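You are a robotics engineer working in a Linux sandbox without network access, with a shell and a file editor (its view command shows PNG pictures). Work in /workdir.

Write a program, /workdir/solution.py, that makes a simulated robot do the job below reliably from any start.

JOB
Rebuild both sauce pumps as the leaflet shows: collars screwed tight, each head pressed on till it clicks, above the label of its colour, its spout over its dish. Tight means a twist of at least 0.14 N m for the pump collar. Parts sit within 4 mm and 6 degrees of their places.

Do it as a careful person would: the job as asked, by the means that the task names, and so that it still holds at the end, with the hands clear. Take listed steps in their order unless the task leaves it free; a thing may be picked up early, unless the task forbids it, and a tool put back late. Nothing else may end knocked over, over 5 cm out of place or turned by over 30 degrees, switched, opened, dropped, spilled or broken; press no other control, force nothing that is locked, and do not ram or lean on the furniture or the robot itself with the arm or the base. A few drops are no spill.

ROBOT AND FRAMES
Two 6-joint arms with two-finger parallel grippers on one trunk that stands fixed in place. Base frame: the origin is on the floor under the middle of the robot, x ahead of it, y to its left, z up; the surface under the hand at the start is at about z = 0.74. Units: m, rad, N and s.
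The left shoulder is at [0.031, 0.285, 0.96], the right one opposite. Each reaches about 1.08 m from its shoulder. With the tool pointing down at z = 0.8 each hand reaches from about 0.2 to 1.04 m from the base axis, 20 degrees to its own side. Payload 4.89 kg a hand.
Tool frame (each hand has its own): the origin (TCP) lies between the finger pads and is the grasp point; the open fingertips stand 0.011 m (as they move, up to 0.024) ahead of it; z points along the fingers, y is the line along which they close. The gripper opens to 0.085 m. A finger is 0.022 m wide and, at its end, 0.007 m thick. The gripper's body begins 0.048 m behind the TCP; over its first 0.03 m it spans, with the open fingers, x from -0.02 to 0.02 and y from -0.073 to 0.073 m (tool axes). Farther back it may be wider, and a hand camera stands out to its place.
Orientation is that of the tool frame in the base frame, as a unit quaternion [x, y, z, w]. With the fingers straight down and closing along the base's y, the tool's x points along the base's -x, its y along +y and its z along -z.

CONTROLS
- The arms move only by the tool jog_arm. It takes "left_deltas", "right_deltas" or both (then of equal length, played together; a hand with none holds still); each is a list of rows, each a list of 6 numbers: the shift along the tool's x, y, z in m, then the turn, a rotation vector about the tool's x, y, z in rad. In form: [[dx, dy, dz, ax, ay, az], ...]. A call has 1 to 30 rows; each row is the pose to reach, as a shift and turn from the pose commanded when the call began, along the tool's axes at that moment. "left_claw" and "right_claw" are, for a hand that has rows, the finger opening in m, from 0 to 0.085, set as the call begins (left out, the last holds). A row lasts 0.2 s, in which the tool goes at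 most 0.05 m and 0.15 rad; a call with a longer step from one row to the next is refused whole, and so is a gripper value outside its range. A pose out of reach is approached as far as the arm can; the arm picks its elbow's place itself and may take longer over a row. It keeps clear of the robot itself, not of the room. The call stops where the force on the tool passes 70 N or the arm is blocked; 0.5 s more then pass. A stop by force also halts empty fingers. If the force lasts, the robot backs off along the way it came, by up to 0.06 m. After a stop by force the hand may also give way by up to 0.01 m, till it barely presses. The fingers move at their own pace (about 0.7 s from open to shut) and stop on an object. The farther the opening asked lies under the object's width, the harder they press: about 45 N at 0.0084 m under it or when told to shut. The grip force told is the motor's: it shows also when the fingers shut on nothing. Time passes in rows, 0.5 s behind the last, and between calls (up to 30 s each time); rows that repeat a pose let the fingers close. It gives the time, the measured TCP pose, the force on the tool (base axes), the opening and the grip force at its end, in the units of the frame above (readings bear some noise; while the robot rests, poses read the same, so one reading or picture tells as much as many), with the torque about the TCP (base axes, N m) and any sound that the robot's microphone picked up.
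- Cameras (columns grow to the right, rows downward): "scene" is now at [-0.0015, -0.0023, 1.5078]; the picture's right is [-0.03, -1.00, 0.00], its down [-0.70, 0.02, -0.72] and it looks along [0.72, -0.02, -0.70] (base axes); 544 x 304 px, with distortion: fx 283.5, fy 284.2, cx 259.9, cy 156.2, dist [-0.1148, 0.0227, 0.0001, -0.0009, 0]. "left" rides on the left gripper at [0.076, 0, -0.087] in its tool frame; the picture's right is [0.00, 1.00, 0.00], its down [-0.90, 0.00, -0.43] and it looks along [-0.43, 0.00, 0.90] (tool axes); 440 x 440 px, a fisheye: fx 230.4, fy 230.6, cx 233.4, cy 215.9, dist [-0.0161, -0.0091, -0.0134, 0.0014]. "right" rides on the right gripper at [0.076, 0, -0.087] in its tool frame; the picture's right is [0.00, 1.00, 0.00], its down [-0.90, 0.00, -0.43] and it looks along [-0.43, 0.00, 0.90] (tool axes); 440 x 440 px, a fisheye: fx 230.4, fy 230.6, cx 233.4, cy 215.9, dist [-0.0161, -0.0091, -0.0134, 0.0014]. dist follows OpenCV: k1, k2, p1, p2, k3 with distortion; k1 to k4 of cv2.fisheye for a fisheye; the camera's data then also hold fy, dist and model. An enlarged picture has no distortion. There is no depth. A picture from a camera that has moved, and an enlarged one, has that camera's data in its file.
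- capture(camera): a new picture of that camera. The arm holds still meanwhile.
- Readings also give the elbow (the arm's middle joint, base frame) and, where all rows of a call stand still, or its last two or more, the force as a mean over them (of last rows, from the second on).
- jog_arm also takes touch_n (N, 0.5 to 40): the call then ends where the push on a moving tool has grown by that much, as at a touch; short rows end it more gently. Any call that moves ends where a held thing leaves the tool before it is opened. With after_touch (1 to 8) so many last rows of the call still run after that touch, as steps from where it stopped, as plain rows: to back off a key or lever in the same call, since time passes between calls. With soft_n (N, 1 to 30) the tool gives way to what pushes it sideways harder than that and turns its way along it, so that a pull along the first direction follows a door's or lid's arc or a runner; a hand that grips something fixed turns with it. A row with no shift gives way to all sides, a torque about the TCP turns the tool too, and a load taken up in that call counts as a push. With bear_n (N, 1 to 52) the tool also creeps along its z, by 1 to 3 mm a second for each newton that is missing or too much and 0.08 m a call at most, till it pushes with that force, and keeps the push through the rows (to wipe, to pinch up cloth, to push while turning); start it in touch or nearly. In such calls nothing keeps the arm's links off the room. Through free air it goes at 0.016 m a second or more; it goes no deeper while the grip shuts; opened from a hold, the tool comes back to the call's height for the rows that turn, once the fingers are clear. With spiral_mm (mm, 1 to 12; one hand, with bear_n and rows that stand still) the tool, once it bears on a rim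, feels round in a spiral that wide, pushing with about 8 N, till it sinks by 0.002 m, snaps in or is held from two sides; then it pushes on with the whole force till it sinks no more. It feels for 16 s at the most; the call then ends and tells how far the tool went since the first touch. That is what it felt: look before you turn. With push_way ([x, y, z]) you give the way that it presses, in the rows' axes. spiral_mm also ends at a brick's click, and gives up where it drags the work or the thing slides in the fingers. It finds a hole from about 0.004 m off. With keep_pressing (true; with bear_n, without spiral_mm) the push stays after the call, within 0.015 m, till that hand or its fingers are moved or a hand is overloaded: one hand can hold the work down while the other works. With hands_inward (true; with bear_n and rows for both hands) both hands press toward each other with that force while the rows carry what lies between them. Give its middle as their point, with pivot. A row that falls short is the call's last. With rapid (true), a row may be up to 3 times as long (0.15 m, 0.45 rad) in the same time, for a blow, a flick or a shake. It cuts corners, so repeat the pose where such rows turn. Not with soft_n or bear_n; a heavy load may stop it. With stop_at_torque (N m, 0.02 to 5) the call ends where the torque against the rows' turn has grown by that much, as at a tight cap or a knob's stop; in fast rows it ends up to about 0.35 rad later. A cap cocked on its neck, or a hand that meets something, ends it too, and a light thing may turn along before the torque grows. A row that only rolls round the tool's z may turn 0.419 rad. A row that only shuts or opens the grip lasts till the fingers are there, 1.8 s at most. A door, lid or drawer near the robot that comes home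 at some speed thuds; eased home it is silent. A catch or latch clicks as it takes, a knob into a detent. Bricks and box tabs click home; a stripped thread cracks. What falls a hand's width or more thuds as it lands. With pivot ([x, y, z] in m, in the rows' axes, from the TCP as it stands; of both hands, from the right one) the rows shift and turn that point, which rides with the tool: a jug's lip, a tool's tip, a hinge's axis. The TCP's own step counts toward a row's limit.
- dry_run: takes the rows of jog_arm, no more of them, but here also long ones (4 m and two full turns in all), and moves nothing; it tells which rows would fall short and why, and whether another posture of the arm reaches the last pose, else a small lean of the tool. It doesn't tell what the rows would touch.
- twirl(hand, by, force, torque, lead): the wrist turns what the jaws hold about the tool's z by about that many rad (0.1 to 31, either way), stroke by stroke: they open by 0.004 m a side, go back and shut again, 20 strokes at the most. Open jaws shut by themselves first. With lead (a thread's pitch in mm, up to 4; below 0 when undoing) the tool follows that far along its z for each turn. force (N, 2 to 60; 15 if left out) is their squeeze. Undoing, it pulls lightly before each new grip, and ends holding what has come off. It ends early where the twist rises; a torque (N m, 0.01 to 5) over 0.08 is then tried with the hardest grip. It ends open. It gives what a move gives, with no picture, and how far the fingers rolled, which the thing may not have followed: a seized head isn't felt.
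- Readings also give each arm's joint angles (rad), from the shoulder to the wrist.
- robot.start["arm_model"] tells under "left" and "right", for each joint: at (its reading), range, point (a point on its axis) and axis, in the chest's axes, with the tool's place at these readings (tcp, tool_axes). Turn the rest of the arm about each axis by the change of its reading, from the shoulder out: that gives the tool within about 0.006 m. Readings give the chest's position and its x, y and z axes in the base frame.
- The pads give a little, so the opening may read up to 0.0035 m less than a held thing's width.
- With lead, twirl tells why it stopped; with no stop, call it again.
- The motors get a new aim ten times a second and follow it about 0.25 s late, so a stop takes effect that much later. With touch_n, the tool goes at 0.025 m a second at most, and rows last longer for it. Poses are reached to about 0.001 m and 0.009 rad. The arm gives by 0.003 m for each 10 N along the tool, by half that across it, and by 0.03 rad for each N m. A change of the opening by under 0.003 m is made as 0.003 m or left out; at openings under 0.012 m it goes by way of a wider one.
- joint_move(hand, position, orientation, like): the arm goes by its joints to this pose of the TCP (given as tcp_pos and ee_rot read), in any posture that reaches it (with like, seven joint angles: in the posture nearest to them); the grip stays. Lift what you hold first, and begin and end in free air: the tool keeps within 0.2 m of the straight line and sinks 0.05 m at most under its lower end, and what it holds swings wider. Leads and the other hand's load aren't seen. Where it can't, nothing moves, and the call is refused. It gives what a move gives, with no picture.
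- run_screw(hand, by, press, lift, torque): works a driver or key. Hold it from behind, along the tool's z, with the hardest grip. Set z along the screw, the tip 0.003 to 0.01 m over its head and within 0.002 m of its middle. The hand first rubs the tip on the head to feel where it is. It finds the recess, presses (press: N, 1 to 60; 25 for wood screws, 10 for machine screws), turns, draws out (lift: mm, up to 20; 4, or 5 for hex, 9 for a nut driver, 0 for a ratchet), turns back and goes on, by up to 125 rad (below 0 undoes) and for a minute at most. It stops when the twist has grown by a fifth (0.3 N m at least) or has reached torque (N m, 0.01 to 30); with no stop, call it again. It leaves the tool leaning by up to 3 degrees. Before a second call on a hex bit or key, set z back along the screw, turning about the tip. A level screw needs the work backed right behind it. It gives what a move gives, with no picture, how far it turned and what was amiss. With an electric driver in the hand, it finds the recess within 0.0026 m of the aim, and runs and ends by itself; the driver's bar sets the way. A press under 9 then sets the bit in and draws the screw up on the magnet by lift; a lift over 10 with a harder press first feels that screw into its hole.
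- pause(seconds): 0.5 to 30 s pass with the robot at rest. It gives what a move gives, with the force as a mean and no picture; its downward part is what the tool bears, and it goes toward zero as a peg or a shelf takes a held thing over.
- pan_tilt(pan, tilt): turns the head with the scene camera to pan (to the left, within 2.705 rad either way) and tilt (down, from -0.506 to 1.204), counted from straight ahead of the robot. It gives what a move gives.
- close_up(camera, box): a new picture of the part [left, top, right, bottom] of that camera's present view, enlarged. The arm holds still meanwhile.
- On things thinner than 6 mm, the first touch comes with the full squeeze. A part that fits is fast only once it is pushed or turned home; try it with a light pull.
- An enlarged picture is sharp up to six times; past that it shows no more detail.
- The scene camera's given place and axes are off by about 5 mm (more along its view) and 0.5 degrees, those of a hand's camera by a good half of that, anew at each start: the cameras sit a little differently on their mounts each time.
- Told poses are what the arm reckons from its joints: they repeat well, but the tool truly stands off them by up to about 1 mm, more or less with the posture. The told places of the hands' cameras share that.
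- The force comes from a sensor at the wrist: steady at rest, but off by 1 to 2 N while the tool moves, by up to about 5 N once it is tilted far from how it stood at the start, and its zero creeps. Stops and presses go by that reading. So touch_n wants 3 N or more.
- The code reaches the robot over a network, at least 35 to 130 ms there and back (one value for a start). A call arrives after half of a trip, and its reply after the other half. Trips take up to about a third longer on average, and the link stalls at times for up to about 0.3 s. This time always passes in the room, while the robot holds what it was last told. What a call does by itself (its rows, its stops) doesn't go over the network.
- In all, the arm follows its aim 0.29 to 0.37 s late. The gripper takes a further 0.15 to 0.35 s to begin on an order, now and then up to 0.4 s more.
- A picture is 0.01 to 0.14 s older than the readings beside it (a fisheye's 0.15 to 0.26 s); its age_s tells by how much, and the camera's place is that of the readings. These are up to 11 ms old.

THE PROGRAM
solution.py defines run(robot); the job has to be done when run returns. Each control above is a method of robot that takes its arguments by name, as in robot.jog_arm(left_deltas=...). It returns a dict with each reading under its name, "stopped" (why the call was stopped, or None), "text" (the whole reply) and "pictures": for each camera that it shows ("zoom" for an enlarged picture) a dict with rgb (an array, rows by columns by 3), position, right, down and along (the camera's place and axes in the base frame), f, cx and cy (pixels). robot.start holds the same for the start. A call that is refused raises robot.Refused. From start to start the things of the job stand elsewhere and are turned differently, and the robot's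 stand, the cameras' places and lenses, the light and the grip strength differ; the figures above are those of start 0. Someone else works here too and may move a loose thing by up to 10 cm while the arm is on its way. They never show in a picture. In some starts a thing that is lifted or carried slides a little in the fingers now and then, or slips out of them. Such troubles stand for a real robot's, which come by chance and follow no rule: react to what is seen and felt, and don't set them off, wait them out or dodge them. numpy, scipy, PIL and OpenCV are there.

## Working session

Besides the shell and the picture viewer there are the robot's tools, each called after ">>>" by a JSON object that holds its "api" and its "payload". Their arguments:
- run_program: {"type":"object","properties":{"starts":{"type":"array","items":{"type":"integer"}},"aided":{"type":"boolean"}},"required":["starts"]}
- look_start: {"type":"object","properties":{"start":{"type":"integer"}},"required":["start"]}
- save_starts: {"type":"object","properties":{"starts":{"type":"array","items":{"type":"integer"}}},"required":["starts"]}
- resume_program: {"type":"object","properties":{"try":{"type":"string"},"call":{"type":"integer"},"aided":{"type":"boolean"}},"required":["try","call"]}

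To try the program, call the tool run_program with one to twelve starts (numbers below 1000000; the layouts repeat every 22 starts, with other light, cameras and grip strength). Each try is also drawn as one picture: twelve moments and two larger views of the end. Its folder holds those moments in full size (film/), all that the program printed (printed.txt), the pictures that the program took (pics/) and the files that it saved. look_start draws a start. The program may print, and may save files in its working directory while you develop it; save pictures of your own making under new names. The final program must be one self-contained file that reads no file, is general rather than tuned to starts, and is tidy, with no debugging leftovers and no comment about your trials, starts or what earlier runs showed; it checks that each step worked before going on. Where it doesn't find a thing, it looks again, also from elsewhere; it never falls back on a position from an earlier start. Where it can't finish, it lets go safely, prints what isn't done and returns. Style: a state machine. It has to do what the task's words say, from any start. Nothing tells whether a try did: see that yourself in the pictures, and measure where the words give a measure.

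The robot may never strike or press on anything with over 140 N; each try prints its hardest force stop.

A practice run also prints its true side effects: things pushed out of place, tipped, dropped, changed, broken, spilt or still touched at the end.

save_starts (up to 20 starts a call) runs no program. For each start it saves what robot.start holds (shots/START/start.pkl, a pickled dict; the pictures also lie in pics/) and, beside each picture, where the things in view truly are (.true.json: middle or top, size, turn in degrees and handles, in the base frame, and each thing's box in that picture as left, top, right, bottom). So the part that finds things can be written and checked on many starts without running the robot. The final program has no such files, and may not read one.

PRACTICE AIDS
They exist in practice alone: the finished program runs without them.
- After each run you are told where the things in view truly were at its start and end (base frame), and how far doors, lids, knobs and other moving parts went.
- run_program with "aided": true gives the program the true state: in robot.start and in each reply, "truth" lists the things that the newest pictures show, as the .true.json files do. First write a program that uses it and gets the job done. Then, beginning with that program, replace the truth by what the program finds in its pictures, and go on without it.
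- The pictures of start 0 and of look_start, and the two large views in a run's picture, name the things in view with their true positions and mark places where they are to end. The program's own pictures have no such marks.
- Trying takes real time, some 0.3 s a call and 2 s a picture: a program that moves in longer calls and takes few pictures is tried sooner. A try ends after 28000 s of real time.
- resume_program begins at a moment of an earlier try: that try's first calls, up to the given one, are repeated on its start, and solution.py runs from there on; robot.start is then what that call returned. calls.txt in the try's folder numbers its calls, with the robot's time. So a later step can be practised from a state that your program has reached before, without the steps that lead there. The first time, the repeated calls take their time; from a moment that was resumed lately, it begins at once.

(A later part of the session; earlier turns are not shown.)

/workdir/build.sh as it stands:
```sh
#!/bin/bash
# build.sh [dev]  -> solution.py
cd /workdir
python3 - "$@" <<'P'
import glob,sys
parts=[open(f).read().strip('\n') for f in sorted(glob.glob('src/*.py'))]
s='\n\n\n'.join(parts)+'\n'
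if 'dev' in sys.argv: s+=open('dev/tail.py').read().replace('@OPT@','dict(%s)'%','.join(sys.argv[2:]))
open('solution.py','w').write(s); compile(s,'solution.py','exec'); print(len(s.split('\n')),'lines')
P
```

>>> {"api": "run_program", "payload": {"starts": [87,12,3,131,5,16], "aided": true}}

```text
start 87: the program ran to its end; ended at 1078 s after 496 calls; force stops 0; side effects: none; picture: runs/034_start87/film.png
truly, at the start (base frame, m): twin pump stand middle [0.902, 0.14, 0.792], turned -99.0 degrees; pump lid middle [0.732, 0.379, 0.753], turned -71.0 degrees; pump barrel middle [0.739, 0.491, 0.809], turned 41.0 degrees; valve ball middle [0.74, 0.15, 0.748], turned -55.0 degrees; pump spring middle [0.917, 0.373, 0.765], turned 179.0 degrees; pump piston middle [0.605, 0.315, 0.784], turned 163.0 degrees; drip dish middle [0.614, 0.232, 0.748], turned 36.0 degrees; pump lid middle [0.891, -0.079, 0.753], turned -171.0 degrees; pump barrel middle [0.627, -0.26, 0.801], turned 161.0 degrees; valve ball middle [0.781, -0.304, 0.748], turned 54.0 degrees; pump spring middle [0.659, -0.318, 0.765], turned 126.0 degrees; pump piston middle [0.627, -0.099, 0.785], turned -111.0 degrees; drip dish middle [0.722, 0.082, 0.748], turned 28.0 degrees; pump collar middle [1.011, 0.514, 0.748], turned 165.0 degrees; cream pump head middle [1.007, 0.564, 0.769], turned 5.0 degrees; pump collar middle [0.681, -0.038, 0.748], turned 27.0 degrees
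truly, at the end (base frame, m): twin pump stand middle [0.848, 0.169, 0.792], turned -99.0 degrees; pump lid middle [0.893, 0.218, 0.851], turned -101.0 degrees; pump barrel middle [0.893, 0.219, 0.822], turned 80.0 degrees; pump spring middle [0.894, 0.219, 0.81], turned -178.0 degrees; pump piston middle [0.875, 0.108, 0.879], turned 147.0 degrees; drip dish middle [0.774, 0.125, 0.76], turned 61.0 degrees; pump lid middle [0.874, 0.108, 0.851], turned 79.0 degrees; pump barrel middle [0.874, 0.108, 0.822], turned -100.0 degrees; valve ball middle [0.874, 0.108, 0.775], turned 14.0 degrees; pump piston middle [0.893, 0.219, 0.879], turned -103.0 degrees; drip dish middle [0.792, 0.235, 0.76], turned 20.0 degrees; pump collar middle [0.874, 0.108, 0.879], turned -10.0 degrees; cream pump head middle [0.852, 0.226, 0.933], turned -100.0 degrees; pump collar middle [0.893, 0.219, 0.879], turned -103.0 degrees; red pump head middle [0.833, 0.115, 0.933], turned -99.0 degrees
Both pumps are rebuilt.
SLIP barrel
sim 1078 s, real 1317 s, 496 calls, 188 pics

start 12: the program ran to its end; ended at 885 s after 391 calls; force stops 0; side effects: none; picture: runs/034_start12/film.png
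truly, at the start (base frame, m): twin pump stand middle [0.884, -0.075, 0.792], turned 4.0 degrees; pump lid middle [0.977, 0.13, 0.753], turned 13.0 degrees; pump barrel middle [0.69, 0.196, 0.801], turned -165.0 degrees; valve ball middle [0.747, 0.332, 0.748], turned -37.0 degrees; pump spring middle [0.875, 0.103, 0.765], turned 156.0 degrees; pump piston middle [0.932, 0.414, 0.784], turned -40.0 degrees; drip dish middle [0.703, -0.143, 0.748], turned -20.0 degrees; pump lid middle [0.917, -0.299, 0.753], turned -24.0 degrees; pump barrel middle [0.818, -0.44, 0.809], turned -74.0 degrees; pump spring middle [1.118, -0.394, 0.765], turned 22.0 degrees; pump piston middle [0.799, -0.605, 0.785], turned -13.0 degrees; drip dish middle [0.791, 0.112, 0.748], turned 131.0 degrees; pump collar middle [0.705, 0.093, 0.748], turned 9.0 degrees; cream pump head middle [0.743, 0.274, 0.765], turned 90.0 degrees; pump collar middle [0.728, -0.566, 0.748], turned 1.0 degrees; red pump head middle [0.74, -0.3, 0.763], turned -136.0 degrees
truly, at the end (base frame, m): twin pump stand middle [0.793, -0.096, 0.792], turned 4.0 degrees; pump lid middle [0.846, -0.055, 0.851], turned 3.0 degrees; pump barrel middle [0.735, -0.063, 0.822], turned 92.0 degrees; pump spring middle [0.736, -0.063, 0.81], turned 140.0 degrees; pump piston middle [0.736, -0.064, 0.879], turned -66.0 degrees; drip dish middle [0.742, -0.165, 0.76], turned -106.0 degrees; pump lid middle [0.735, -0.063, 0.851], turned 3.0 degrees; pump barrel middle [0.847, -0.055, 0.822], turned 3.0 degrees; pump piston middle [0.848, -0.055, 0.879], turned 36.0 degrees; drip dish middle [0.853, -0.157, 0.76], turned -152.0 degrees; pump collar middle [0.735, -0.063, 0.879], turned 161.0 degrees; cream pump head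 middle [0.738, -0.105, 0.934], turned 4.0 degrees; pump collar middle [0.847, -0.055, 0.879], turned -100.0 degrees; red pump head middle [0.85, -0.096, 0.933], turned 4.0 degrees
Both pumps are rebuilt.

sim 885 s, real 1118 s, 391 calls, 134 pics

start 3: the program ran to its end; ended at 825 s after 363 calls; force stops 0; side effects: none; picture: runs/034_start3/film.png
truly, at the start (base frame, m): twin pump stand middle [0.839, -0.074, 0.792], turned -82.0 degrees; pump lid middle [0.799, 0.182, 0.753], turned 0.0 degrees; pump barrel middle [0.918, 0.138, 0.801], turned 103.0 degrees; valve ball middle [0.618, 0.368, 0.748], turned -23.0 degrees; pump spring middle [0.658, 0.164, 0.765], turned -43.0 degrees; pump piston middle [0.699, 0.108, 0.784], turned -71.0 degrees; drip dish middle [0.616, -0.228, 0.748], turned 4.0 degrees; pump lid middle [0.863, -0.283, 0.753], turned 99.0 degrees; pump barrel middle [0.943, -0.536, 0.801], turned -156.0 degrees; valve ball middle [0.834, -0.393, 0.756], turned 58.0 degrees; pump spring middle [0.631, -0.162, 0.765], turned -114.0 degrees; pump piston middle [0.697, -0.288, 0.785], turned -89.0 degrees; drip dish middle [0.665, -0.355, 0.748], turned -15.0 degrees; pump collar middle [0.938, 0.209, 0.748], turned -123.0 degrees; cream pump head middle [0.674, 0.285, 0.765], turned 99.0 degrees; pump collar middle [0.65, -0.069, 0.748], turned -117.0 degrees
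truly, at the end (base frame, m): twin pump stand middle [0.811, -0.094, 0.792], turned -81.0 degrees; pump lid middle [0.838, -0.033, 0.851], turned 98.0 degrees; pump barrel middle [0.855, -0.143, 0.822], turned 95.0 degrees; valve ball middle [0.838, -0.033, 0.775], turned -56.0 degrees; pump spring middle [0.838, -0.033, 0.81], turned 2.0 degrees; pump piston middle [0.855, -0.143, 0.879], turned -62.0 degrees; drip dish middle [0.738, -0.049, 0.76], turned -107.0 degrees; pump lid middle [0.855, -0.143, 0.851], turned 98.0 degrees; pump barrel middle [0.838, -0.032, 0.822], turned -173.0 degrees; valve ball middle [0.855, -0.144, 0.775], turned 42.0 degrees; pump spring middle [0.855, -0.142, 0.81], turned 152.0 degrees; pump piston middle [0.838, -0.033, 0.879], turned -77.0 degrees; drip dish middle [0.754, -0.158, 0.76], turned -6.0 degrees; pump collar middle [0.838, -0.032, 0.879], turned 33.0 degrees; cream pump head middle [0.797, -0.039, 0.933], turned -81.0 degrees; pump collar middle [0.855, -0.143, 0.879], turned -8.0 degrees
Both pumps are rebuilt.

sim 825 s, real 1074 s, 363 calls, 129 pics

start 131: the program ran to its end; ended at 1028 s after 483 calls; force stops 0; side effects: none; picture: runs/034_start131/film.png
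truly, at the start (base frame, m): twin pump stand middle [0.902, 0.14, 0.792], turned -99.0 degrees; pump lid middle [0.732, 0.38, 0.753], turned -71.0 degrees; pump barrel middle [0.739, 0.492, 0.809], turned 41.0 degrees; valve ball middle [0.74, 0.151, 0.748], turned -55.0 degrees; pump spring middle [0.917, 0.374, 0.765], turned 179.0 degrees; pump piston middle [0.604, 0.315, 0.784], turned 163.0 degrees; drip dish middle [0.614, 0.232, 0.748], turned 36.0 degrees; pump lid middle [0.891, -0.079, 0.753], turned -171.0 degrees; pump barrel middle [0.627, -0.26, 0.801], turned 161.0 degrees; valve ball middle [0.781, -0.304, 0.748], turned 54.0 degrees; pump spring middle [0.66, -0.317, 0.765], turned 126.0 degrees; pump piston middle [0.627, -0.099, 0.785], turned -111.0 degrees; drip dish middle [0.722, 0.083, 0.748], turned 28.0 degrees; pump collar middle [1.011, 0.514, 0.748], turned 165.0 degrees; cream pump head middle [1.007, 0.564, 0.769], turned 5.0 degrees; pump collar middle [0.681, -0.037, 0.748], turned 27.0 degrees
truly, at the end (base frame, m): twin pump stand middle [0.839, 0.171, 0.792], turned -99.0 degrees; pump lid middle [0.884, 0.22, 0.851], turned -100.0 degrees; pump barrel middle [0.884, 0.22, 0.822], turned -10.0 degrees; pump spring middle [0.884, 0.219, 0.81], turned -146.0 degrees; pump piston middle [0.866, 0.109, 0.879], turned 152.0 degrees; drip dish middle [0.782, 0.237, 0.76], turned -4.0 degrees; pump lid middle [0.866, 0.109, 0.851], turned 80.0 degrees; pump barrel middle [0.866, 0.109, 0.822], turned -102.0 degrees; valve ball middle [0.865, 0.11, 0.775], turned 137.0 degrees; pump piston middle [0.884, 0.22, 0.879], turned -126.0 degrees; drip dish middle [0.765, 0.127, 0.76], turned 19.0 degrees; pump collar middle [0.866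, 0.109, 0.879], turned -26.0 degrees; cream pump head middle [0.843, 0.227, 0.932], turned -99.0 degrees; pump collar middle [0.884, 0.22, 0.879], turned -135.0 degrees; red pump head middle [0.825, 0.116, 0.933], turned -99.0 degrees
Both pumps are rebuilt.
red head is not in fingers.
sim 1028 s, real 1312 s, 483 calls, 183 pics

start 5: the program ran to its end; ended at 1120 s after 490 calls; force stops 0; side effects: none; picture: runs/034_start5/film.png
truly, at the start (base frame, m): twin pump stand middle [0.828, 0.036, 0.792], turned -97.0 degrees; pump lid middle [0.86, 0.28, 0.753], turned -89.0 degrees; pump barrel middle [0.948, 0.421, 0.801], turned 97.0 degrees; pump spring middle [0.689, 0.295, 0.765], turned 103.0 degrees; pump piston middle [0.82, 0.533, 0.749], turned -3.0 degrees; drip dish middle [0.637, 0.124, 0.748], turned 142.0 degrees; pump lid middle [1.02, -0.244, 0.753], turned -74.0 degrees; pump barrel middle [0.77, -0.13, 0.801], turned 10.0 degrees; pump spring middle [0.842, -0.247, 0.773], turned -58.0 degrees; pump piston middle [0.624, -0.229, 0.785], turned -27.0 degrees; drip dish middle [0.761, -0.219, 0.748], turned 34.0 degrees; pump collar middle [0.743, 0.233, 0.748], turned -162.0 degrees; cream pump head middle [0.631, 0.392, 0.763], turned -21.0 degrees; pump collar middle [0.647, -0.008, 0.748], turned 41.0 degrees; red pump head middle [0.719, -0.251, 0.771], turned -100.0 degrees
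truly, at the end (base frame, m): twin pump stand middle [0.81, 0.028, 0.792], turned -96.0 degrees; pump lid middle [0.852, 0.08, 0.851], turned 83.0 degrees; pump barrel middle [0.84, -0.031, 0.822], turned 171.0 degrees; pump spring middle [0.851, 0.078, 0.81], turned 179.0 degrees; pump piston middle [0.84, -0.031, 0.879], turned -79.0 degrees; drip dish middle [0.75, 0.09, 0.76], turned -44.0 degrees; pump lid middle [0.84, -0.032, 0.851], turned -97.0 degrees; pump barrel middle [0.852, 0.079, 0.822], turned -7.0 degrees; pump spring middle [0.84, -0.03, 0.81], turned -11.0 degrees; pump piston middle [0.852, 0.079, 0.879], turned -5.0 degrees; drip dish middle [0.738, -0.021, 0.76], turned 102.0 degrees; pump collar middle [0.852, 0.079, 0.879], turned -77.0 degrees; cream pump head middle [0.81, 0.082, 0.933], turned -95.0 degrees; pump collar middle [0.84, -0.031, 0.879], turned 167.0 degrees; red pump head middle [0.798, -0.026, 0.933], turned -96.0 degrees
Both pumps are rebuilt.
SLIP barrel
sim 1120 s, real 1369 s, 490 calls, 180 pics

start 16: the program ran to its end; ended at 1341 s after 593 calls; force stops 0; side effects: none; picture: runs/034_start16/film.png
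truly, at the start (base frame, m): twin pump stand middle [0.916, -0.083, 0.792], turned 171.0 degrees; pump lid middle [0.902, 0.115, 0.753], turned -92.0 degrees; pump barrel middle [0.676, 0.17, 0.801], turned -35.0 degrees; valve ball middle [0.688, 0.295, 0.748], turned 87.0 degrees; pump spring middle [0.771, 0.232, 0.773], turned 8.0 degrees; pump piston middle [0.827, 0.258, 0.792], turned 157.0 degrees; drip dish middle [0.732, -0.1, 0.748], turned 71.0 degrees; pump lid middle [0.934, -0.306, 0.753], turned 41.0 degrees; pump barrel middle [0.721, -0.427, 0.801], turned 145.0 degrees; valve ball middle [0.805, -0.233, 0.748], turned -87.0 degrees; pump spring middle [0.852, -0.593, 0.765], turned 177.0 degrees; pump piston middle [0.742, -0.585, 0.784], turned -35.0 degrees; drip dish middle [0.783, 0.1, 0.748], turned 35.0 degrees; pump collar middle [1.087, 0.212, 0.748], turned 104.0 degrees; cream pump head middle [0.722, 0.364, 0.763], turned -93.0 degrees; pump collar middle [0.688, -0.294, 0.748], turned -149.0 degrees
truly, at the end (base frame, m): twin pump stand middle [0.785, -0.072, 0.792], turned 171.0 degrees; pump lid middle [0.724, -0.1, 0.851], turned 170.0 degrees; pump barrel middle [0.836, -0.117, 0.822], turned -10.0 degrees; valve ball middle [0.726, -0.099, 0.775], turned 66.0 degrees; pump spring middle [0.836, -0.117, 0.81], turned -5.0 degrees; pump piston middle [0.725, -0.099, 0.879], turned 125.0 degrees; drip dish middle [0.741, 0.002, 0.76], turned 162.0 degrees; pump lid middle [0.835, -0.117, 0.851], turned -10.0 degrees; pump barrel middle [0.725, -0.1, 0.822], turned 170.0 degrees; valve ball middle [0.836, -0.117, 0.775], turned 148.0 degrees; pump spring middle [0.725, -0.1, 0.81], turned -135.0 degrees; pump piston middle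 [0.836, -0.118, 0.879], turned -28.0 degrees; drip dish middle [0.851, -0.016, 0.76], turned 85.0 degrees; pump collar middle [0.725, -0.1, 0.879], turned -28.0 degrees; cream pump head middle [0.843, -0.076, 0.933], turned 171.0 degrees; pump collar middle [0.836, -0.117, 0.879], turned -56.0 degrees
Both pumps are rebuilt.
SLIP cream head x3
sim 1342 s, real 1566 s, 593 calls, 230 pics
```

```bash
cd /workdir && md5sum solution.py && ls runs | tail -8 && for r in runs/034_*; do echo "== $r"; grep -n "GRIP HIGH\|FLANGE OFFSET\|SETBACK" $r/log.txt | cut -c1-170; done
```

```text
f95480ade30f316b54a3847efa832978  solution.py
033_start3
033_start87
034_start12
034_start131
034_start16
034_start3
034_start5
034_start87
== runs/034_start12
213:  FLANGE OFFSET 15.5
272:  FLANGE OFFSET 9.1
654:  GRIP HIGH 18.5
687:  GRIP HIGH 14.1
== runs/034_start131
249:  FLANGE OFFSET -6.9
301:  FLANGE OFFSET -5.4
602:  GRIP HIGH 19.4
632:  GRIP HIGH 18.5
869:  ?? SETBACK the red head is not in the fingers.
== runs/034_start16
217:  FLANGE OFFSET -12.8
271:  FLANGE OFFSET -14.1
574:  GRIP HIGH 16.3
607:  GRIP HIGH 19.6
810:  ?? SETBACK the left arm was stopped: stopped in row 3 (left hand): the held thing left the tool; the commanded pose is now the measured one.
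923:  ?? SETBACK the right arm was stopped: stopped in row 3 (right hand): the held thing left the tool; the commanded pose is now the measured one.
960:  ?? SETBACK the right arm was stopped: stopped in row 7 (right hand): the held thing left the tool; the commanded pose is now the measured one.
== runs/034_start3
203:  FLANGE OFFSET 14.7
260:  FLANGE OFFSET -6.4
561:  GRIP HIGH 15.3
591:  GRIP HIGH 15.7
== runs/034_start5
247:  FLANGE OFFSET -16.3
275:  ?? SETBACK the left arm was stopped: stopped in row 7 (left hand): the held thing left the tool; the commanded pose is now the measured one.
353:  FLANGE OFFSET -13.6
658:  GRIP HIGH 12.2
710:  GRIP HIGH 19.3
== runs/034_start87
205:  ?? SETBACK the left arm was stopped: stopped in row 3 (left hand): the held thing left the tool; the commanded pose is now the measured one.
270:  FLANGE OFFSET 6.9
355:  FLANGE OFFSET 13.5
657:  GRIP HIGH 19.2
687:  GRIP HIGH 14.4
```

```bash
cd /workdir && for r in runs/034_*; do echo "== $r"; grep -A16 "GRIP HIGH" $r/log.txt | grep "piston \[\|GRIP HIGH\|^INSERT\|^RELEASE\|TROUBLE" | cut -c1-175 | awk '/GRIP HIGH/||/m0\.[4-9]/||/^INSERT/||/^RELEASE/||/TROUBLE/'; done; cat dev/endcheck.py; head -c 900 dev/end030.txt
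```

```text
== runs/034_start12
  GRIP HIGH 18.5
    fit395 piston [275] m0.44 n109 d [-1.0 0.5 2.3] [-0.9 -2.4 -0.1] at [739.3 -93.6 147.9] err[0.3 -0.3 1.4] yaw -26.2/-65.0 tilt 2.6/5
  GRIP HIGH 14.1
    fit407 piston [292] m0.68 n109 d [0.7 0.0 -1.3] [-0.2 -0.2 -0.0] at [815.7 -24.2 151.4] err[-0.2 -0.4 0.9] yaw 48.8/36.0 tilt 0.3/0
    fit408 piston [294] m0.62 n109 d [0.0 0.0 -0.0] [-0.0 0.0 0.0] at [845.9 -54.9 155.3] err[-1.0 0.3 0.8] yaw 48.8/36.0 tilt 0.3/0
== runs/034_start131
  GRIP HIGH 19.4
    fit342 piston [295] m0.60 n108 d [0.2 -0.0 3.5] [-0.3 -0.0 -0.0] at [916.2 249.0 146.6] err[-0.9 -0.2 1.1] yaw -9.4/-121.0 tilt 0.3/0
    fit343 piston [297] m0.59 n106 d [-0.1 -0.0 0.2] [-0.0 -0.0 -0.0] at [884.4 221.9 155.1] err[-0.5 -0.2 1.6] yaw -9.3/-121.0 tilt 0.2/0
    fit346 piston [297] m0.60 n108 d [0.1 -0.1 3.9] [-0.3 0.0 0.0] at [884.4 221.9 154.9] err[-0.4 -0.2 1.4] yaw -9.3/-121.0 tilt 0.2/0
  GRIP HIGH 18.5
    fit354 piston [309] m0.68 n108 d [0.5 -0.1 2.9] [0.5 -0.4 0.0] at [865.8 79.1 148.5] err[-1.3 -0.4 1.0] yaw -9.2/153.0 tilt 0.8/1
    fit355 piston [311] m0.61 n108 d [-0.1 0.0 0.2] [0.1 -0.0 0.0] at [865.9 109.0 154.8] err[-1.1 0.2 1.3] yaw -9.2/153.0 tilt 0.3/0
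    fit358 piston [311] m0.61 n106 d [0.5 -0.0 3.0] [0.5 -0.4 0.0] at [865.9 109.0 154.8] err[-1.2 0.2 1.3] yaw -9.2/153.0 tilt 0.3/0
== runs/034_start16
  GRIP HIGH 16.3
    fit335 piston [259] m0.61 n108 d [0.5 0.1 1.3] [0.2 -0.4 0.0] at [723.8 -129.3 148.0] err[-0.8 0.8 0.5] yaw -23.9/126.0 tilt 0.8/1
    fit336 piston [261] m0.59 n108 d [1.0 0.0 1.0] [-0.1 0.1 -0.0] at [724.1 -99.0 154.3] err[-1.6 0.9 2.8] yaw -24.0/123.0 tilt 0.4/1
    fit339 piston [261] m0.60 n108 d [0.6 -0.1 4.2] [0.1 0.1 0.0] at [724.5 -99.2 152.4] err[-0.9 0.6 0.9] yaw -24.0/123.0 tilt 0.8/1
  GRIP HIGH 19.6
    fit347 piston [276] m0.61 n108 d [1.5 -0.0 3.6] [0.7 4.2 -0.1] at [855.5 -118.3 146.7] err[-1.2 0.4 1.1] yaw 6.0/-29.0 tilt 4.3/5
    fit348 piston [278] m0.64 n110 d [-0.0 0.1 0.1] [0.2 0.0 -0.0] at [835.7 -116.8 155.4] err[-0.3 0.3 0.9] yaw 6.1/-29.0 tilt 0.2/0
    fit351 piston [278] m0.64 n108 d [0.5 0.0 3.7] [0.7 4.2 -0.1] at [835.7 -116.7 155.5] err[-0.3 0.3 1.0] yaw 6.1/-29.0 tilt 0.0/0
== runs/034_start3
  GRIP HIGH 15.3
    fit334 piston [252] m0.64 n106 d [-0.1 -0.1 0.3] [-0.2 -0.5 -0.0] at [885.7 -142.8 150.2] err[-0.9 -0.9 0.7] yaw 9.0/-62.0 tilt 0.7/1
    fit335 piston [254] m0.66 n104 d [-0.0 -0.0 0.0] [-0.1 0.0 -0.0] at [856.2 -144.8 155.1] err[-1.0 -1.0 0.6] yaw 9.0/-62.0 tilt 0.3/0
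    fit338 piston [254] m0.65 n104 d [0.0 -0.0 0.4] [-0.2 -0.5 -0.0] at [856.2 -144.8 155.0] err[-0.9 -1.0 0.5] yaw 9.0/-62.0 tilt 0.3/0
  GRIP HIGH 15.7
    fit346 piston [266] m0.68 n108 d [0.6 -0.1 0.9] [0.2 0.1 -0.0] at [807.2 -2.7 177.8] err[-0.8 -1.5 0.3] yaw 24.1/-64.0 tilt 0.3/0
    fit347 piston [268] m0.67 n108 d [-0.0 0.0 -0.0] [0.0 0.0 0.0] at [838.7 -33.2 155.4] err[-0.4 -1.4 0.9] yaw 23.7/-59.0 tilt 0.2/0
    fit350 piston [268] m0.67 n108 d [0.6 0.1 0.8] [0.2 0.0 -0.0] at [838.6 -33.2 155.4] err[-0.4 -1.4 0.9] yaw 23.7/-59.0 tilt 0.3/0
== runs/034_start5
  GRIP HIGH 12.2
    fit371 piston [366] m0.67 n105 d [0.4 -0.1 -2.7] [0.2 0.1 -0.0] at [851.0 50.1 152.4] err[0.0 -0.5 -1.1] yaw 24.0/-3.0 tilt 0.5/0
    fit372 piston [368] m0.66 n105 d [-0.0 0.0 -0.0] [0.0 -0.0 0.0] at [849.9 78.5 155.0] err[-1.0 0.5 -0.5] yaw 24.0/-3.0 tilt 0.1/0
    fit375 piston [368] m0.65 n105 d [0.4 0.1 -2.6] [0.2 0.1 -0.0] at [850.0 78.5 154.9] err[-0.9 0.5 -0.6] yaw 24.0/-3.0 tilt 0.1/0
  GRIP HIGH 19.3
    fit389 piston [392] m0.62 n104 d [0.6 0.2 4.5] [-0.5 -0.3 0.2] at [840.7 -59.7 144.8] err[-0.8 -0.1 -0.7] yaw -21.0/-77.0 tilt 0.8/1
    fit390 piston [394] m0.66 n104 d [0.0 -0.1 -0.0] [-0.2 0.0 0.0] at [840.2 -31.7 154.6] err[-0.9 0.2 -0.9] yaw -21.0/-77.0 tilt 0.2/0
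== runs/034_start87
  GRIP HIGH 19.2
    fit387 piston [312] m0.65 n112 d [0.7 0.0 6.3] [-0.1 -0.6 -0.0] at [893.3 188.8 174.7] err[-1.0 0.7 1.2] yaw 20.4/-89.0 tilt 0.3/0
    fit388 piston [314] m0.62 n111 d [-0.1 -0.0 0.2] [0.0 0.0 -0.0] at [894.3 220.0 154.8] err[-1.0 -0.2 0.3] yaw 20.4/-89.0 tilt 0.3/0
    fit391 piston [314] m0.62 n111 d [0.5 -0.0 6.7] [-0.1 -0.5 -0.0] at [894.3 219.9 154.5] err[-0.9 -0.2 0.0] yaw 20.4/-89.0 tilt 0.3/0
  GRIP HIGH 14.4
    fit399 piston [326] m0.64 n108 d [0.2 -0.0 0.2] [0.1 0.4 -0.0] at [874.2 137.6 178.3] err[-0.4 -0.4 -0.2] yaw -9.7/153.0 tilt 0.6/1
    fit400 piston [328] m0.60 n108 d [-0.0 0.0 -0.1] [-0.0 0.0 0.0] at [875.7 108.6 155.5] err[-0.3 -0.4 -0.0] yaw -9.2/154.0 tilt 0.1/0
    fit403 piston [328] m0.60 n108 d [0.1 0.0 -0.0] [0.0 0.4 -0.0] at [875.6 108.6 155.6] err[-0.3 -0.4 0.1] yaw -9.2/154.0 tilt 0.0/0
"""endcheck.py FILE: lines 'start | S x y yaw | L x y z yaw ...' (mm, deg) -> worst offsets from the seats"""
import sys,math,numpy as np
SEAT={'D':(-66.5,760,0),'L':(36,851,180),'B':(36,822,90),'V':(36,775,0),'Z':(36,810,0),'P':(36,879,0),'C':(36,879,0),'R':(-6,933,360),'A':(-6,933,360)}
for line in open(sys.argv[1]):
    name,*items=line.split('|'); _,sx,sy,sa=items[0].split(); sx,sy,sa=float(sx),float(sy),float(sa); c,s=math.cos(math.radians(sa)),math.sin(math.radians(sa))
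    worst=(0,'');turn=(0,'');sides={}
    for it in items[1:]:
        k,x,y,z,*a=it.split(); dx,dy=float(x)-sx,float(y)-sy; u,v=c*dx+s*dy,-s*dx+c*dy
        side={'R':1,'A':-1}.get(k,1 if u>0 else -1); sides.setdefault(k,[]).append(side)
        worst=max(worst,(math.dist((u,v,float(z)),(56*side,*SEAT[k][:2])),k))
        if SEAT[k][2]: p=SEAT[k][2]; turn=max(turn,(abs((float(a[0])-sa+p/2)%p-p/2),k))
    print(name,'worst offset %.1f mm (%s), worst turn %.0f deg (%s)'%(*worst,*turn),'doubled!' if any(len(set(v))<len(v) for v in sides.values()) else '','listed',''.join(k*len(v) for k,v in sides.items()))
87|S 848 170 -99|L 893 219 851 -100|B 893 220 822 -11|Z 874 110 810|P 894 219 879|D 774 126 760|L 875 109 851 80|B 875 110 822 -101|V 876 109 775|P 875 110 879|D 791 234 760|C 875 110 879|A 852 226 933 -99|C 893 220 879|R 834 116 933 -98
109|S 842 171 -99|L 887 220 851 -100|B 887 221 822 -13|Z 887 220 810|P 887 220 879|D 786 236 760|L 869 109 851 80|B 868 110 822 -101|V 868 111 775|P 868 111 879|D 768 126 760|C 868 110 879|A 846 227 932 -99|C 887 221 879|R 827 118 933 -100
131|S 847 169 -99|L 892 218 851 -101|B 893 218 822 -102|Z 892 218 810|P 875 107 879|D 791 235 760|L 874 108 851 79|B 874 107 822 -102|V 874 107 775|P 892 218 879|D 773 125 760|C 874 107 879|A 851 225 932 -99|C 893 218 879|R 833 114 932 -100
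24|S 793 85 83|L 751 33 851 82|B 764 144 822 -7|Z 764 144 810|P 764 144 879|D 865 132 760|L 764 145 851 82|B 751 34 822 -96|V 752 34 775|Z 750 34 810|P 751 34 879|D 853 22 760|C 751
```

```bash
cd /workdir && sed -n 790,1010p runs/034_start16/log.txt | grep -v "^    fit" | cut -c1-200
```

```text
INSPECT 832s (real 1015) 
      #358 834s jog_a r n5  [683.9 -166.4 1090.5] F [1.2 0.1 -0.8] T [0.03 0.11 0.06] w52.0/0  
CHOOSE 834s (real 1018) 
APPROACH 834s (real 1019) cream head left pitch -20 at [764 363 741] -> cream head of the left pump [835 -117 917] cost 0.75
      #360 839s jog_a r n18  [450.1 -619.9 1119.2] F [-0.1 0.1 0.1] T [-0.03 -0.04 0.00] w52.0/0  
      #361 843s jog_a l n14  [746.8 346.5 839.7] F [-0.8 0.3 -0.3] T [-0.07 -0.10 -0.03] w54.4/0  
GRIP 843s (real 1024) 
      #363 846s jog_a l n8 {'touch_n': 6.0} [759.3 358.4 793.1] F [-1.5 0.4 -0.2] T [-0.09 -0.20 -0.04] w54.4/0  
      #364 848s jog_a l n1 {'left_claw': 0.03} [759.3 358.3 793.2] F [-1.3 0.2 -0.2] T [-0.04 -0.18 -0.02] w39.2/45  
      #365 849s jog_a l n3  [759.2 358.6 828.3] F [-1.0 -0.2 -1.0] T [0.02 -0.16 -0.03] w28.0/0 stopped in row 3 (left hand): the held thing left the tool;  
  !! TROUBLE Trouble('the left arm was stopped: stopped in row 3 (left hand): the held thing left the tool; the commanded pose is now the measured one')
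  ?? SETBACK the left arm was stopped: stopped in row 3 (left hand): the held thing left the tool; the commanded pose is now the measured one.
RECOVER 849s (real 1029) cream head left pitch -20 at [763 361 741] -> cream head of the left pump [835 -117 917] cost 0.75
      #366 851s pause r n0 {'seconds': 1.0} [450.2 -619.5 1119.2] F [-0.1 -0.2 0.2] T [0.04 -0.04 0.00] w52.0/0  
      #367 852s jog_a l n1 {'left_claw': 0.052000000000000005} [759.3 358.6 828.2] F [-1.1 0.1 -1.0] T [-0.01 -0.18 -0.04] w52.4/0  
SURVEY 852s (real 1030) 
  found: cream head [717 420 763] 0.48 lying | true: valve ball [726 -99 775] tilt 11; valve ball [836 -117 775] tilt 21; cream pump head [717 419 763] tilt 180
CHOOSE 903s (real 1096) 
APPROACH 903s (real 1098) cream head left pitch -126 at [755 436 787] -> None [723 97 810] cost 4.73
      #404 934s jog_a l n21  [772.8 484.5 794.3] F [2.3 -0.6 0.7] T [0.17 0.20 -0.35] w52.4/0  
      #406 937s jog_a l n10  [716.4 418.7 942.2] F [-0.6 0.3 -0.5] T [-0.04 -0.08 -0.03] w52.4/0  
      #408 940s jog_a l n10  [773.6 483.8 794.8] F [2.2 -0.5 1.1] T [0.20 0.18 -0.33] w52.4/0  
GRIP 940s (real 1118) 
      #409 943s jog_a l n7 {'touch_n': 6.0} [759.4 446.7 763.9] F [2.8 -0.4 1.2] T [0.21 0.23 -0.40] w52.4/0  
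      #410 945s jog_a l n1 {'left_claw': 0.03} [759.3 446.7 763.9] F [2.7 -0.5 1.3] T [0.21 0.20 -0.37] w39.2/45  
      #411 946s jog_a l n3  [759.3 446.4 799.3] F [2.3 -0.6 0.0] T [0.16 0.20 -0.35] w39.2/45  
CARRY 946s (real 1122) 
AIM 946s (real 1122) 
      #412 951s jog_a l n21  [741.2 105.7 847.4] F [-1.2 0.2 -0.5] T [-0.08 -0.07 -0.01] w39.2/45  
INSERT 951s (real 1128) 
      #414 954s jog_a l n6 {'touch_n': 6.0} [739.3 105.9 827.4] F [-1.2 -0.2 0.7] T [0.00 -0.03 0.00] w39.2/45 stopped in row 6 (left hand): the force on the tool changed  
RELEASE 954s (real 1130) 
      #415 955s jog_a l n1 {'left_claw': 0.052000000000000005} [739.2 105.9 827.4] F [-1.3 -0.2 0.1] T [-0.04 -0.06 0.02] w52.0/0  
      #416 956s jog_a l n4  [705.6 86.3 858.2] F [-1.0 -0.2 -0.7] T [0.00 -0.13 0.02] w52.0/0  
SURVEY 956s (real 1132) 
  found: cream head [707 148 757] 0.58 lying | true: valve ball [726 -99 775] tilt 11; valve ball [836 -117 775] tilt 21; cream pump head [707 148 754] tilt 75
CHOOSE 1007s (real 1194) 
APPROACH 1007s (real 1194) cream head left pitch -40 at [690 104 751] -> None [740 115 740] cost 1.21
      #453 1030s jog_a l n8  [762.1 123.8 814.6] F [1.2 -0.1 1.0] T [0.08 0.07 -0.17] w52.0/0  
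      #455 1032s jog_a l n8  [710.7 128.3 934.9] F [-0.5 -0.1 -0.2] T [0.01 -0.07 -0.04] w52.0/0  
      #457 1035s jog_a l n8  [760.4 125.4 814.1] F [0.9 -0.3 0.5] T [0.08 0.09 -0.17] w52.0/0  
GRIP 1035s (real 1210) 
      #458 1038s jog_a l n8 {'touch_n': 6.0} [732.8 112.5 774.4] F [0.9 -0.2 0.9] T [0.09 0.04 -0.16] w52.0/0  
      #459 1040s jog_a l n1 {'left_claw': 0.03} [732.8 112.5 774.5] F [1.2 0.0 1.2] T [0.07 0.06 -0.17] w39.6/38  
      #460 1041s jog_a l n3  [733.3 112.5 809.0] F [1.0 -0.4 0.2] T [0.10 0.07 -0.18] w39.6/38  
CARRY 1041s (real 1214) 
AIM 1041s (real 1214) 
      #461 1045s jog_a l n16  [730.4 114.9 811.9] F [-0.2 0.1 -1.1] T [-0.07 -0.04 0.07] w39.6/39  
INSERT 1045s (real 1219) 
      #463 1047s jog_a l n6 {'touch_n': 6.0} [730.5 114.9 790.0] F [-0.5 0.0 -0.6] T [-0.07 -0.09 0.06] w39.6/39 stopped in row 6 (left hand): the force on the tool changed  
RELEASE 1047s (real 1221) 
      #464 1049s jog_a l n1 {'left_claw': 0.052000000000000005} [730.5 114.9 790.0] F [-0.5 -0.2 -0.6] T [-0.04 -0.07 0.09] w52.4/0  
      #465 1050s jog_a l n4  [698.4 115.2 828.3] F [-0.4 -0.2 -0.9] T [-0.03 -0.10 0.08] w52.4/0  
INSPECT 1050s (real 1223) 
CHOOSE 1050s (real 1223) 
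APPROACH 1050s (real 1224) cream head right pitch 0 at [740 114 741] -> cream head of the left pump [835 -117 917] cost 0.19
      #467 1054s jog_a l n17  [449.2 620.1 1119.6] F [-0.3 -0.2 0.0] T [0.03 -0.03 -0.03] w52.4/0  
      #468 1061s jog_a r n29  [736.2 119.0 844.5] F [-0.8 0.2 0.7] T [0.00 -0.13 -0.02] w52.0/0  
      #470 1063s jog_a r n7  [793.6 84.5 936.5] F [1.0 0.1 -1.2] T [0.05 0.08 0.06] w52.0/0  
      #472 1066s jog_a r n7  [738.8 120.6 843.7] F [-0.6 0.2 0.9] T [-0.01 -0.11 -0.02] w52.0/0  
GRIP 1066s (real 1234) 
      #473 1069s jog_a r n8 {'touch_n': 6.0} [739.8 117.3 793.7] F [-0.4 0.6 0.9] T [-0.07 -0.08 -0.03] w52.0/0  
      #474 1071s jog_a r n1 {'right_claw': 0.03} [739.9 117.3 793.8] F [-0.4 0.3 1.0] T [-0.03 -0.06 -0.03] w39.2/45  
      #475 1072s jog_a r n3  [739.7 117.0 828.9] F [-0.9 0.5 0.8] T [-0.07 -0.14 -0.02] w30.4/0 stopped in row 3 (right hand): the held thing left the tool; 
  !! TROUBLE Trouble('the right arm was stopped: stopped in row 3 (right hand): the held thing left the tool; the commanded pose is now the measured one')
  ?? SETBACK the right arm was stopped: stopped in row 3 (right hand): the held thing left the tool; the commanded pose is now the measured one.
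RECOVER 1072s (real 1239) cream head right pitch 0 at [741 114 740] -> cream head of the left pump [835 -117 917] cost 0.19
      #476 1074s pause r n0 {'seconds': 1.0} [739.6 117.0 828.9] F [-0.8 0.5 0.7] T [-0.06 -0.13 -0.02] w30.0/0  
      #477 1076s jog_a r n1 {'right_claw': 0.052000000000000005} [739.6 117.0 828.9] F [-0.6 0.3 0.4] T [-0.02 -0.10 -0.02] w52.0/0  
SURVEY 1076s (real 1241) 
  found:  | true: valve ball [726 -99 775] tilt 11; valve ball [836 -117 775] tilt 21
CHOOSE 1129s (real 1304) 
APPROACH 1129s (real 1305) cream head right pitch 0 at [735 149 740] -> cream head of the left pump [835 -117 917] cost 0.21
      #514 1155s jog_a l n17  [451.6 621.0 1119.6] F [-1.0 0.3 -0.4] T [-0.05 -0.14 -0.01] w52.4/0  
      #515 1161s jog_a r n29  [732.4 148.2 841.4] F [-0.4 0.6 0.6] T [-0.07 -0.09 -0.02] w52.0/0  
      #517 1165s jog_a r n14  [697.3 181.5 941.6] F [-0.4 0.3 0.3] T [-0.04 -0.08 -0.02] w52.0/0  
      #519 1169s jog_a r n14  [731.8 151.5 843.9] F [-0.5 0.3 0.9] T [-0.03 -0.09 0.00] w52.0/0  
GRIP 1169s (real 1328) 
      #520 1172s jog_a r n8 {'touch_n': 6.0} [733.3 149.3 794.2] F [-0.6 0.1 1.0] T [0.02 -0.09 -0.01] w52.0/0  
      #521 1174s jog_a r n1 {'right_claw': 0.03} [733.3 148.6 794.2] F [-0.7 0.3 3.2] T [-0.05 -0.15 -0.03] w39.2/45  
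      #522 1176s jog_a r n3  [733.7 148.6 829.1] F [-0.7 0.3 0.4] T [-0.02 -0.13 -0.02] w39.2/45  
CARRY 1176s (real 1333) 
      #523 1184s jog_a r n24  [784.3 96.6 861.4] F [-0.6 0.2 0.8] T [-0.03 -0.11 -0.02] w30.4/0 stopped in row 7 (right hand): the held thing left the tool; 
  !! TROUBLE Trouble('the right arm was stopped: stopped in row 7 (right hand): the held thing left the tool; the commanded pose is now the measured one')
  ?? SETBACK the right arm was stopped: stopped in row 7 (right hand): the held thing left the tool; the commanded pose is now the measured one.
RECOVER 1184s (real 1348) cream head right pitch 0 at [735 146 741] -> cream head of the left pump [835 -117 917] cost 0.21
      #524 1186s pause r n0 {'seconds': 1.0} [784.3 96.5 861.4] F [-0.3 0.2 1.0] T [0.00 -0.07 -0.02] w30.4/0  
      #525 1187s jog_a r n1 {'right_claw': 0.052000000000000005} [784.3 96.4 861.4] F [-0.6 0.2 1.1] T [-0.02 -0.10 -0.02] w52.0/0  
SURVEY 1187s (real 1349) 
  found:  | true: valve ball [726 -99 775] tilt 11; valve ball [836 -117 775] tilt 21
CHOOSE 1242s (real 1422) 
APPROACH 1242s (real 1423) cream head right pitch 0 at [755 138 741] -> cream head of the left pump [835 -117 917] cost 0.40
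      #562 1276s jog_a l n17  [449.5 618.7 1118.7] F [-0.1 0.1 -0.6] T [-0.01 -0.01 -0.02] w52.4/0  
      #563 1282s jog_a r n29  [754.8 139.2 840.9] F [-0.4 0.6 0.7] T [-0.07 -0.08 -0.04] w52.4/0  
      #565 1286s jog_a r n12  [716.2 169.9 942.2] F [-0.3 1.0 0.6] T [-0.12 -0.05 -0.03] w52.4/0  
CHOOSE 1286s (real 1448) 
APPROACH 1286s (real 1448) cream head right pitch 10 at [754 136 741] -> cream head of the left pump [835 -117 917] cost 0.42
      #567 1293s jog_a r n30  [752.8 130.8 843.2] F [-0.4 0.9 0.6] T [-0.10 -0.08 -0.01] w52.4/0  
      #568 1294s jog_a r n2  [753.1 130.9 844.0] F [-0.4 0.8 0.4] T [-0.08 -0.08 -0.03] w52.4/0  
      #570 1297s jog_a r n9  [723.0 59.5 920.8] F [1.3 0.4 -0.4] T [-0.02 0.11 0.06] w52.4/0  
```

```bash
cd /workdir && sed -n 845,900p runs/034_start131/log.txt | cut -c1-200
```

```text
      #393 851s jog_a l n6  [816.6 129.8 1104.7] F [0.5 0.0 0.2] T [0.03 0.06 0.00] w52.0/0  
    fit451 cream head [392, 394] m0.58 n222 d [-0.1 -1.0 -2.0] [-0.9 -1.0 0.0] at [884.8 219.4 169.7] err[-0.0 -0.3 -0.1] yaw -99.5/-99.0 tilt 1.4/1
    fit452 cream head [392, 394] m0.59 n222 d [0.9 3.5 -2.1] [-0.9 -1.1 -6.3] at [884.8 219.3 169.7] err[-0.0 -0.3 -0.1] yaw -99.5/-99.0 tilt 1.4/1
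    fit453 cream head [392, 394] m0.58 n222 d [-0.6 -5.5 -1.9] [-0.9 -0.9 6.3] at [884.8 219.4 169.7] err[-0.0 -0.3 -0.1] yaw -99.5/-99.0 tilt 1.4/1
CHOOSE 851s (real 1099) 
APPROACH 851s (real 1101) red head right pitch 74 at [929 -247 753] -> None [750 -31 751] cost 2.25
      #395 858s jog_a l n16  [450.3 620.3 1121.2] F [-0.4 -0.1 0.0] T [0.04 -0.06 0.00] w52.0/0  
      #396 862s jog_a r n20  [942.5 -210.7 825.5] F [-0.6 -0.3 0.5] T [0.05 -0.10 0.03] w28.1/0  
      #397 864s jog_a r n1 {'right_claw': 0.052000000000000005} [942.4 -210.9 825.5] F [-0.8 -0.3 0.7] T [0.05 -0.10 0.03] w52.0/0  
    fit454 red head [398] m0.50 n111 d [-0.3 0.2 -2.0] [0.2 1.5 1.8] at [928.3 -248.1 11.9] 
GRIP 864s (real 1109) 
      #399 867s jog_a r n9 {'touch_n': 6.0} [950.3 -218.5 777.0] F [-0.5 0.0 0.6] T [0.02 -0.06 0.03] w52.0/0  
      #400 868s jog_a r n1 {'right_claw': 0.03} [950.4 -218.4 777.3] F [-0.2 0.1 1.1] T [0.01 -0.04 0.02] w39.6/30  
      #401 869s jog_a r n3  [951.0 -218.1 812.2] F [-0.3 0.0 -0.2] T [0.02 -0.04 0.02] w39.6/29  
CARRY 869s (real 1113) 
AIM 869s (real 1113) 
      #402 876s jog_a r n30  [718.7 -51.8 797.9] F [-1.6 -1.5 -0.9] T [0.20 -0.24 -0.07] w39.6/30  
    fit455 red head [403] m0.45 n74 d [-0.0 0.1 0.6] [0.1 -0.0 -0.5] at [749.0 -30.8 32.2] 
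    fit456 red head [403] m0.43 n76 d [-0.4 0.0 1.2] [0.1 -0.4 -0.5] at [749.3 -30.6 31.9] 
    fit457 red head [403] m0.43 n76 d [-0.3 -0.0 1.2] [0.1 -1.4 -1.0] at [749.4 -30.5 32.6] 
    fit458 red head [403] m0.17 n79 d [-3.3 0.2 -3.3] [-0.1 -8.6 -1.5] at [755.7 -29.1 26.8] 
INSERT 876s (real 1121) 
      #404 879s jog_a r n6 {'touch_n': 6.0} [720.1 -52.6 773.4] F [-1.3 -1.2 0.5] T [0.14 -0.20 -0.04] w29.9/0 stopped in row 6 (right hand): the held thing left the tool; 
  !! TROUBLE Trouble('the red head is not in the fingers')
  ?? SETBACK the red head is not in the fingers.
RECOVER 879s (real 1123) red head right pitch 74 at [928 -248 752] -> None [750 -31 751] cost 2.25
      #405 880s pause r n0 {'seconds': 1.0} [720.0 -52.7 773.4] F [-1.3 -1.0 0.6] T [0.12 -0.20 -0.03] w29.9/0  
      #406 882s jog_a r n1 {'right_claw': 0.052000000000000005} [720.0 -52.7 773.4] F [-1.4 -1.1 0.5] T [0.13 -0.22 -0.04] w52.0/0  
SURVEY 882s (real 1125) 
  found: red head [800 -4 757] 0.44 FALSE | true: valve ball [885 220 775] tilt 22; valve ball [865 110 775] tilt 115
CHOOSE 918s (real 1178) 
APPROACH 918s (real 1179) red head right pitch -20 at [825 36 752] -> None [710 -5 740] cost 1.25
      #439 941s jog_a l n16  [450.1 620.1 1120.2] F [0.2 0.3 0.7] T [-0.01 0.06 0.00] w52.0/0  
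      #440 946s jog_a r n20  [863.5 -47.5 799.7] F [-1.4 -0.1 -1.2] T [0.06 -0.11 -0.18] w52.0/0  
    fit459 red head [441] m0.18 n113 d [1.2 -2.9 -0.0] [2.4 -1.3 3.3] at [823.9 34.0 14.6] 
    fit460 red head [441] m0.42 n122 d [-1.4 0.6 -3.0] [21.1 1.9 5.9] at [819.7 38.4 23.9] 
      #442 948s jog_a r n9  [848.4 -88.4 933.2] F [-1.5 -0.3 -1.1] T [0.07 -0.24 -0.07] w52.0/0  
    fit461 red head [441, 443] m0.22 n241 d [-1.5 0.0 0.1] [7.6 2.9 6.0] at [820.2 36.8 16.7] 
    fit462 red head [441, 443] m0.40 n245 d [-1.4 -1.0 -1.1] [19.7 3.3 6.6] at [819.2 37.3 24.2] 
CHOOSE 948s (real 1196) 
APPROACH 948s (real 1197) red head right pitch -50 at [819 37 764] -> None [710 -5 740] cost 1.87
      #444 951s jog_a r n8  [861.4 -35.4 807.2] F [-1.5 -0.9 -0.6] T [0.11 -0.18 -0.19] w52.0/0  
    fit463 red head [445] m0.39 n130 d [0.2 0.4 -0.6] [0.4 -0.7 -0.5] at [819.5 37.4 24.1] 
    fit464 red head [445] m0.44 n129 d [0.1 0.6 -1.3] [1.2 -1.4 -0.8] at [819.6 37.5 24.3] 
      #446 954s jog_a r n8  [846.1 -88.9 932.4] F [-0.7 -0.1 -1.0] T [0.04 -0.12 -0.04] w52.0/0  
    fit465 red head [445, 447] m0.41 n248 d [0.2 0.2 -0.2] [0.4 -0.6 -0.5] at [819.5 37.1 24.5] 
    fit466 red head [445, 447] m0.44 n248 d [0.1 0.2 -0.5] [0.7 -1.0 -0.6] at [819.6 37.2 24.6] 
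      #448 956s jog_a r n8  [859.8 -36.8 807.6] F [-1.8 -0.7 -0.6] T [0.09 -0.19 -0.21] w52.0/0  
GRIP 956s (real 1202) 
      #449 959s jog_a r n9 {'touch_n': 6.0} [846.3 -3.4 772.5] F [-1.2 -0.6 -0.4] T [0.06 -0.16 -0.14] w52.0/0  
      #450 961s jog_a r n1 {'right_claw': 0.03} [846.4 -3.4 772.6] F [-0.6 -0.5 -0.3] T [0.09 -0.12 -0.12] w39.6/31  
      #451 962s jog_a r n3  [845.4 -3.6 808.1] F [-0.7 -1.0 -1.7] T [0.17 -0.08 -0.12] w39.6/30  
CARRY 962s (real 1207) 
AIM 962s (real 1207) 
      #452 969s jog_a r n26  [700.2 -11.0 809.3] F [1.4 3.7 -2.1] T [-0.25 -0.03 -0.25] w39.6/31  
    fit467 red head [453] m0.38 n109 d [0.4 0.0 0.8] [0.0 -0.0 -0.6] at [710.5 -5.0 20.4] 
```

```bash
cd /workdir && ./build.sh && awk 'length>120' solution.py | wc -l && grep -n "open(\|pickle\|truth\|_LOG\|debug\|TODO" solution.py; grep -n "print(" solution.py; python3 -m pyflakes solution.py 2>&1 | head; rm -rf bak/src14; cp -r src bak/src14; cp solution.py bak/solution_v3.py; md5sum solution.py; head -40 solution.py
```

```text
2286 lines
0
1120:    def is_open(self, seat, part):
1276:        if not self.world.is_open(seat, part) or seat.fastens() and lean(part.pose) > 0.25:
758:        return self.footprint([np.vstack([roof, eye + (roof - eye) * (eye[2] - height) / (eye[2] - roof[0, 2])])
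771:    def footprint(self, clouds, margin):
829:        reach = self.footprint([world.top], 0.025 if is_upright(rest) else -6 * MM)
832:        free = reach & ~self.footprint(large, -0.008)
840:        low = on_level(0.0, free, []) + on_level(8 * MM, free & self.footprint(racks, 0.04), racks)
842:                for thing in on_level(deck[:, 2].mean() - TABLE + rise, self.footprint([deck], 0.03), [deck])[:1]]
1713:        print("Not done: " + ", ".join(missing) if missing else "Both pumps are rebuilt.")
1719:        print(f"Setback: {reason}.")
python3.13: No module named pyflakes
dc6b516a36be0c02ac2b93660add91fb  solution.py
"""Rebuild the two sauce pumps on their stand, in the order of the leaflet.

The hand cameras find the stand and the parts by fitting known shapes to the edges in their
pictures. A planner picks a hand, a grasp and a free way for each part. The state machine at the
end of the file carries out each step, checks it, and looks over the table anew after a setback.
"""

import copy
import enum
import functools
import itertools
import math
from collections import Counter
from typing import NamedTuple

import cv2
import numpy as np
from scipy.ndimage import grey_closing, maximum_filter1d
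from scipy.spatial import cKDTree
from scipy.spatial.transform import Rotation

MM = 0.001
UP = np.array([0.0, 0.0, 1.0])
HANDS = ("left", "right")


# ---------------------------------------------------------------------------------------------
# Rigid poses, as 4 x 4 matrices
# ---------------------------------------------------------------------------------------------

def pose(shift=(0, 0, 0), turn=(0, 0, 0)):
    out = np.eye(4)
    out[:3, :3] = cv2.Rodrigues(np.asarray(turn, float))[0]
    out[:3, 3] = shift
    return out


def frame(origin, x, y, z):
    out = np.eye(4)
    out[:3] = np.column_stack([x, y, z, origin])
```

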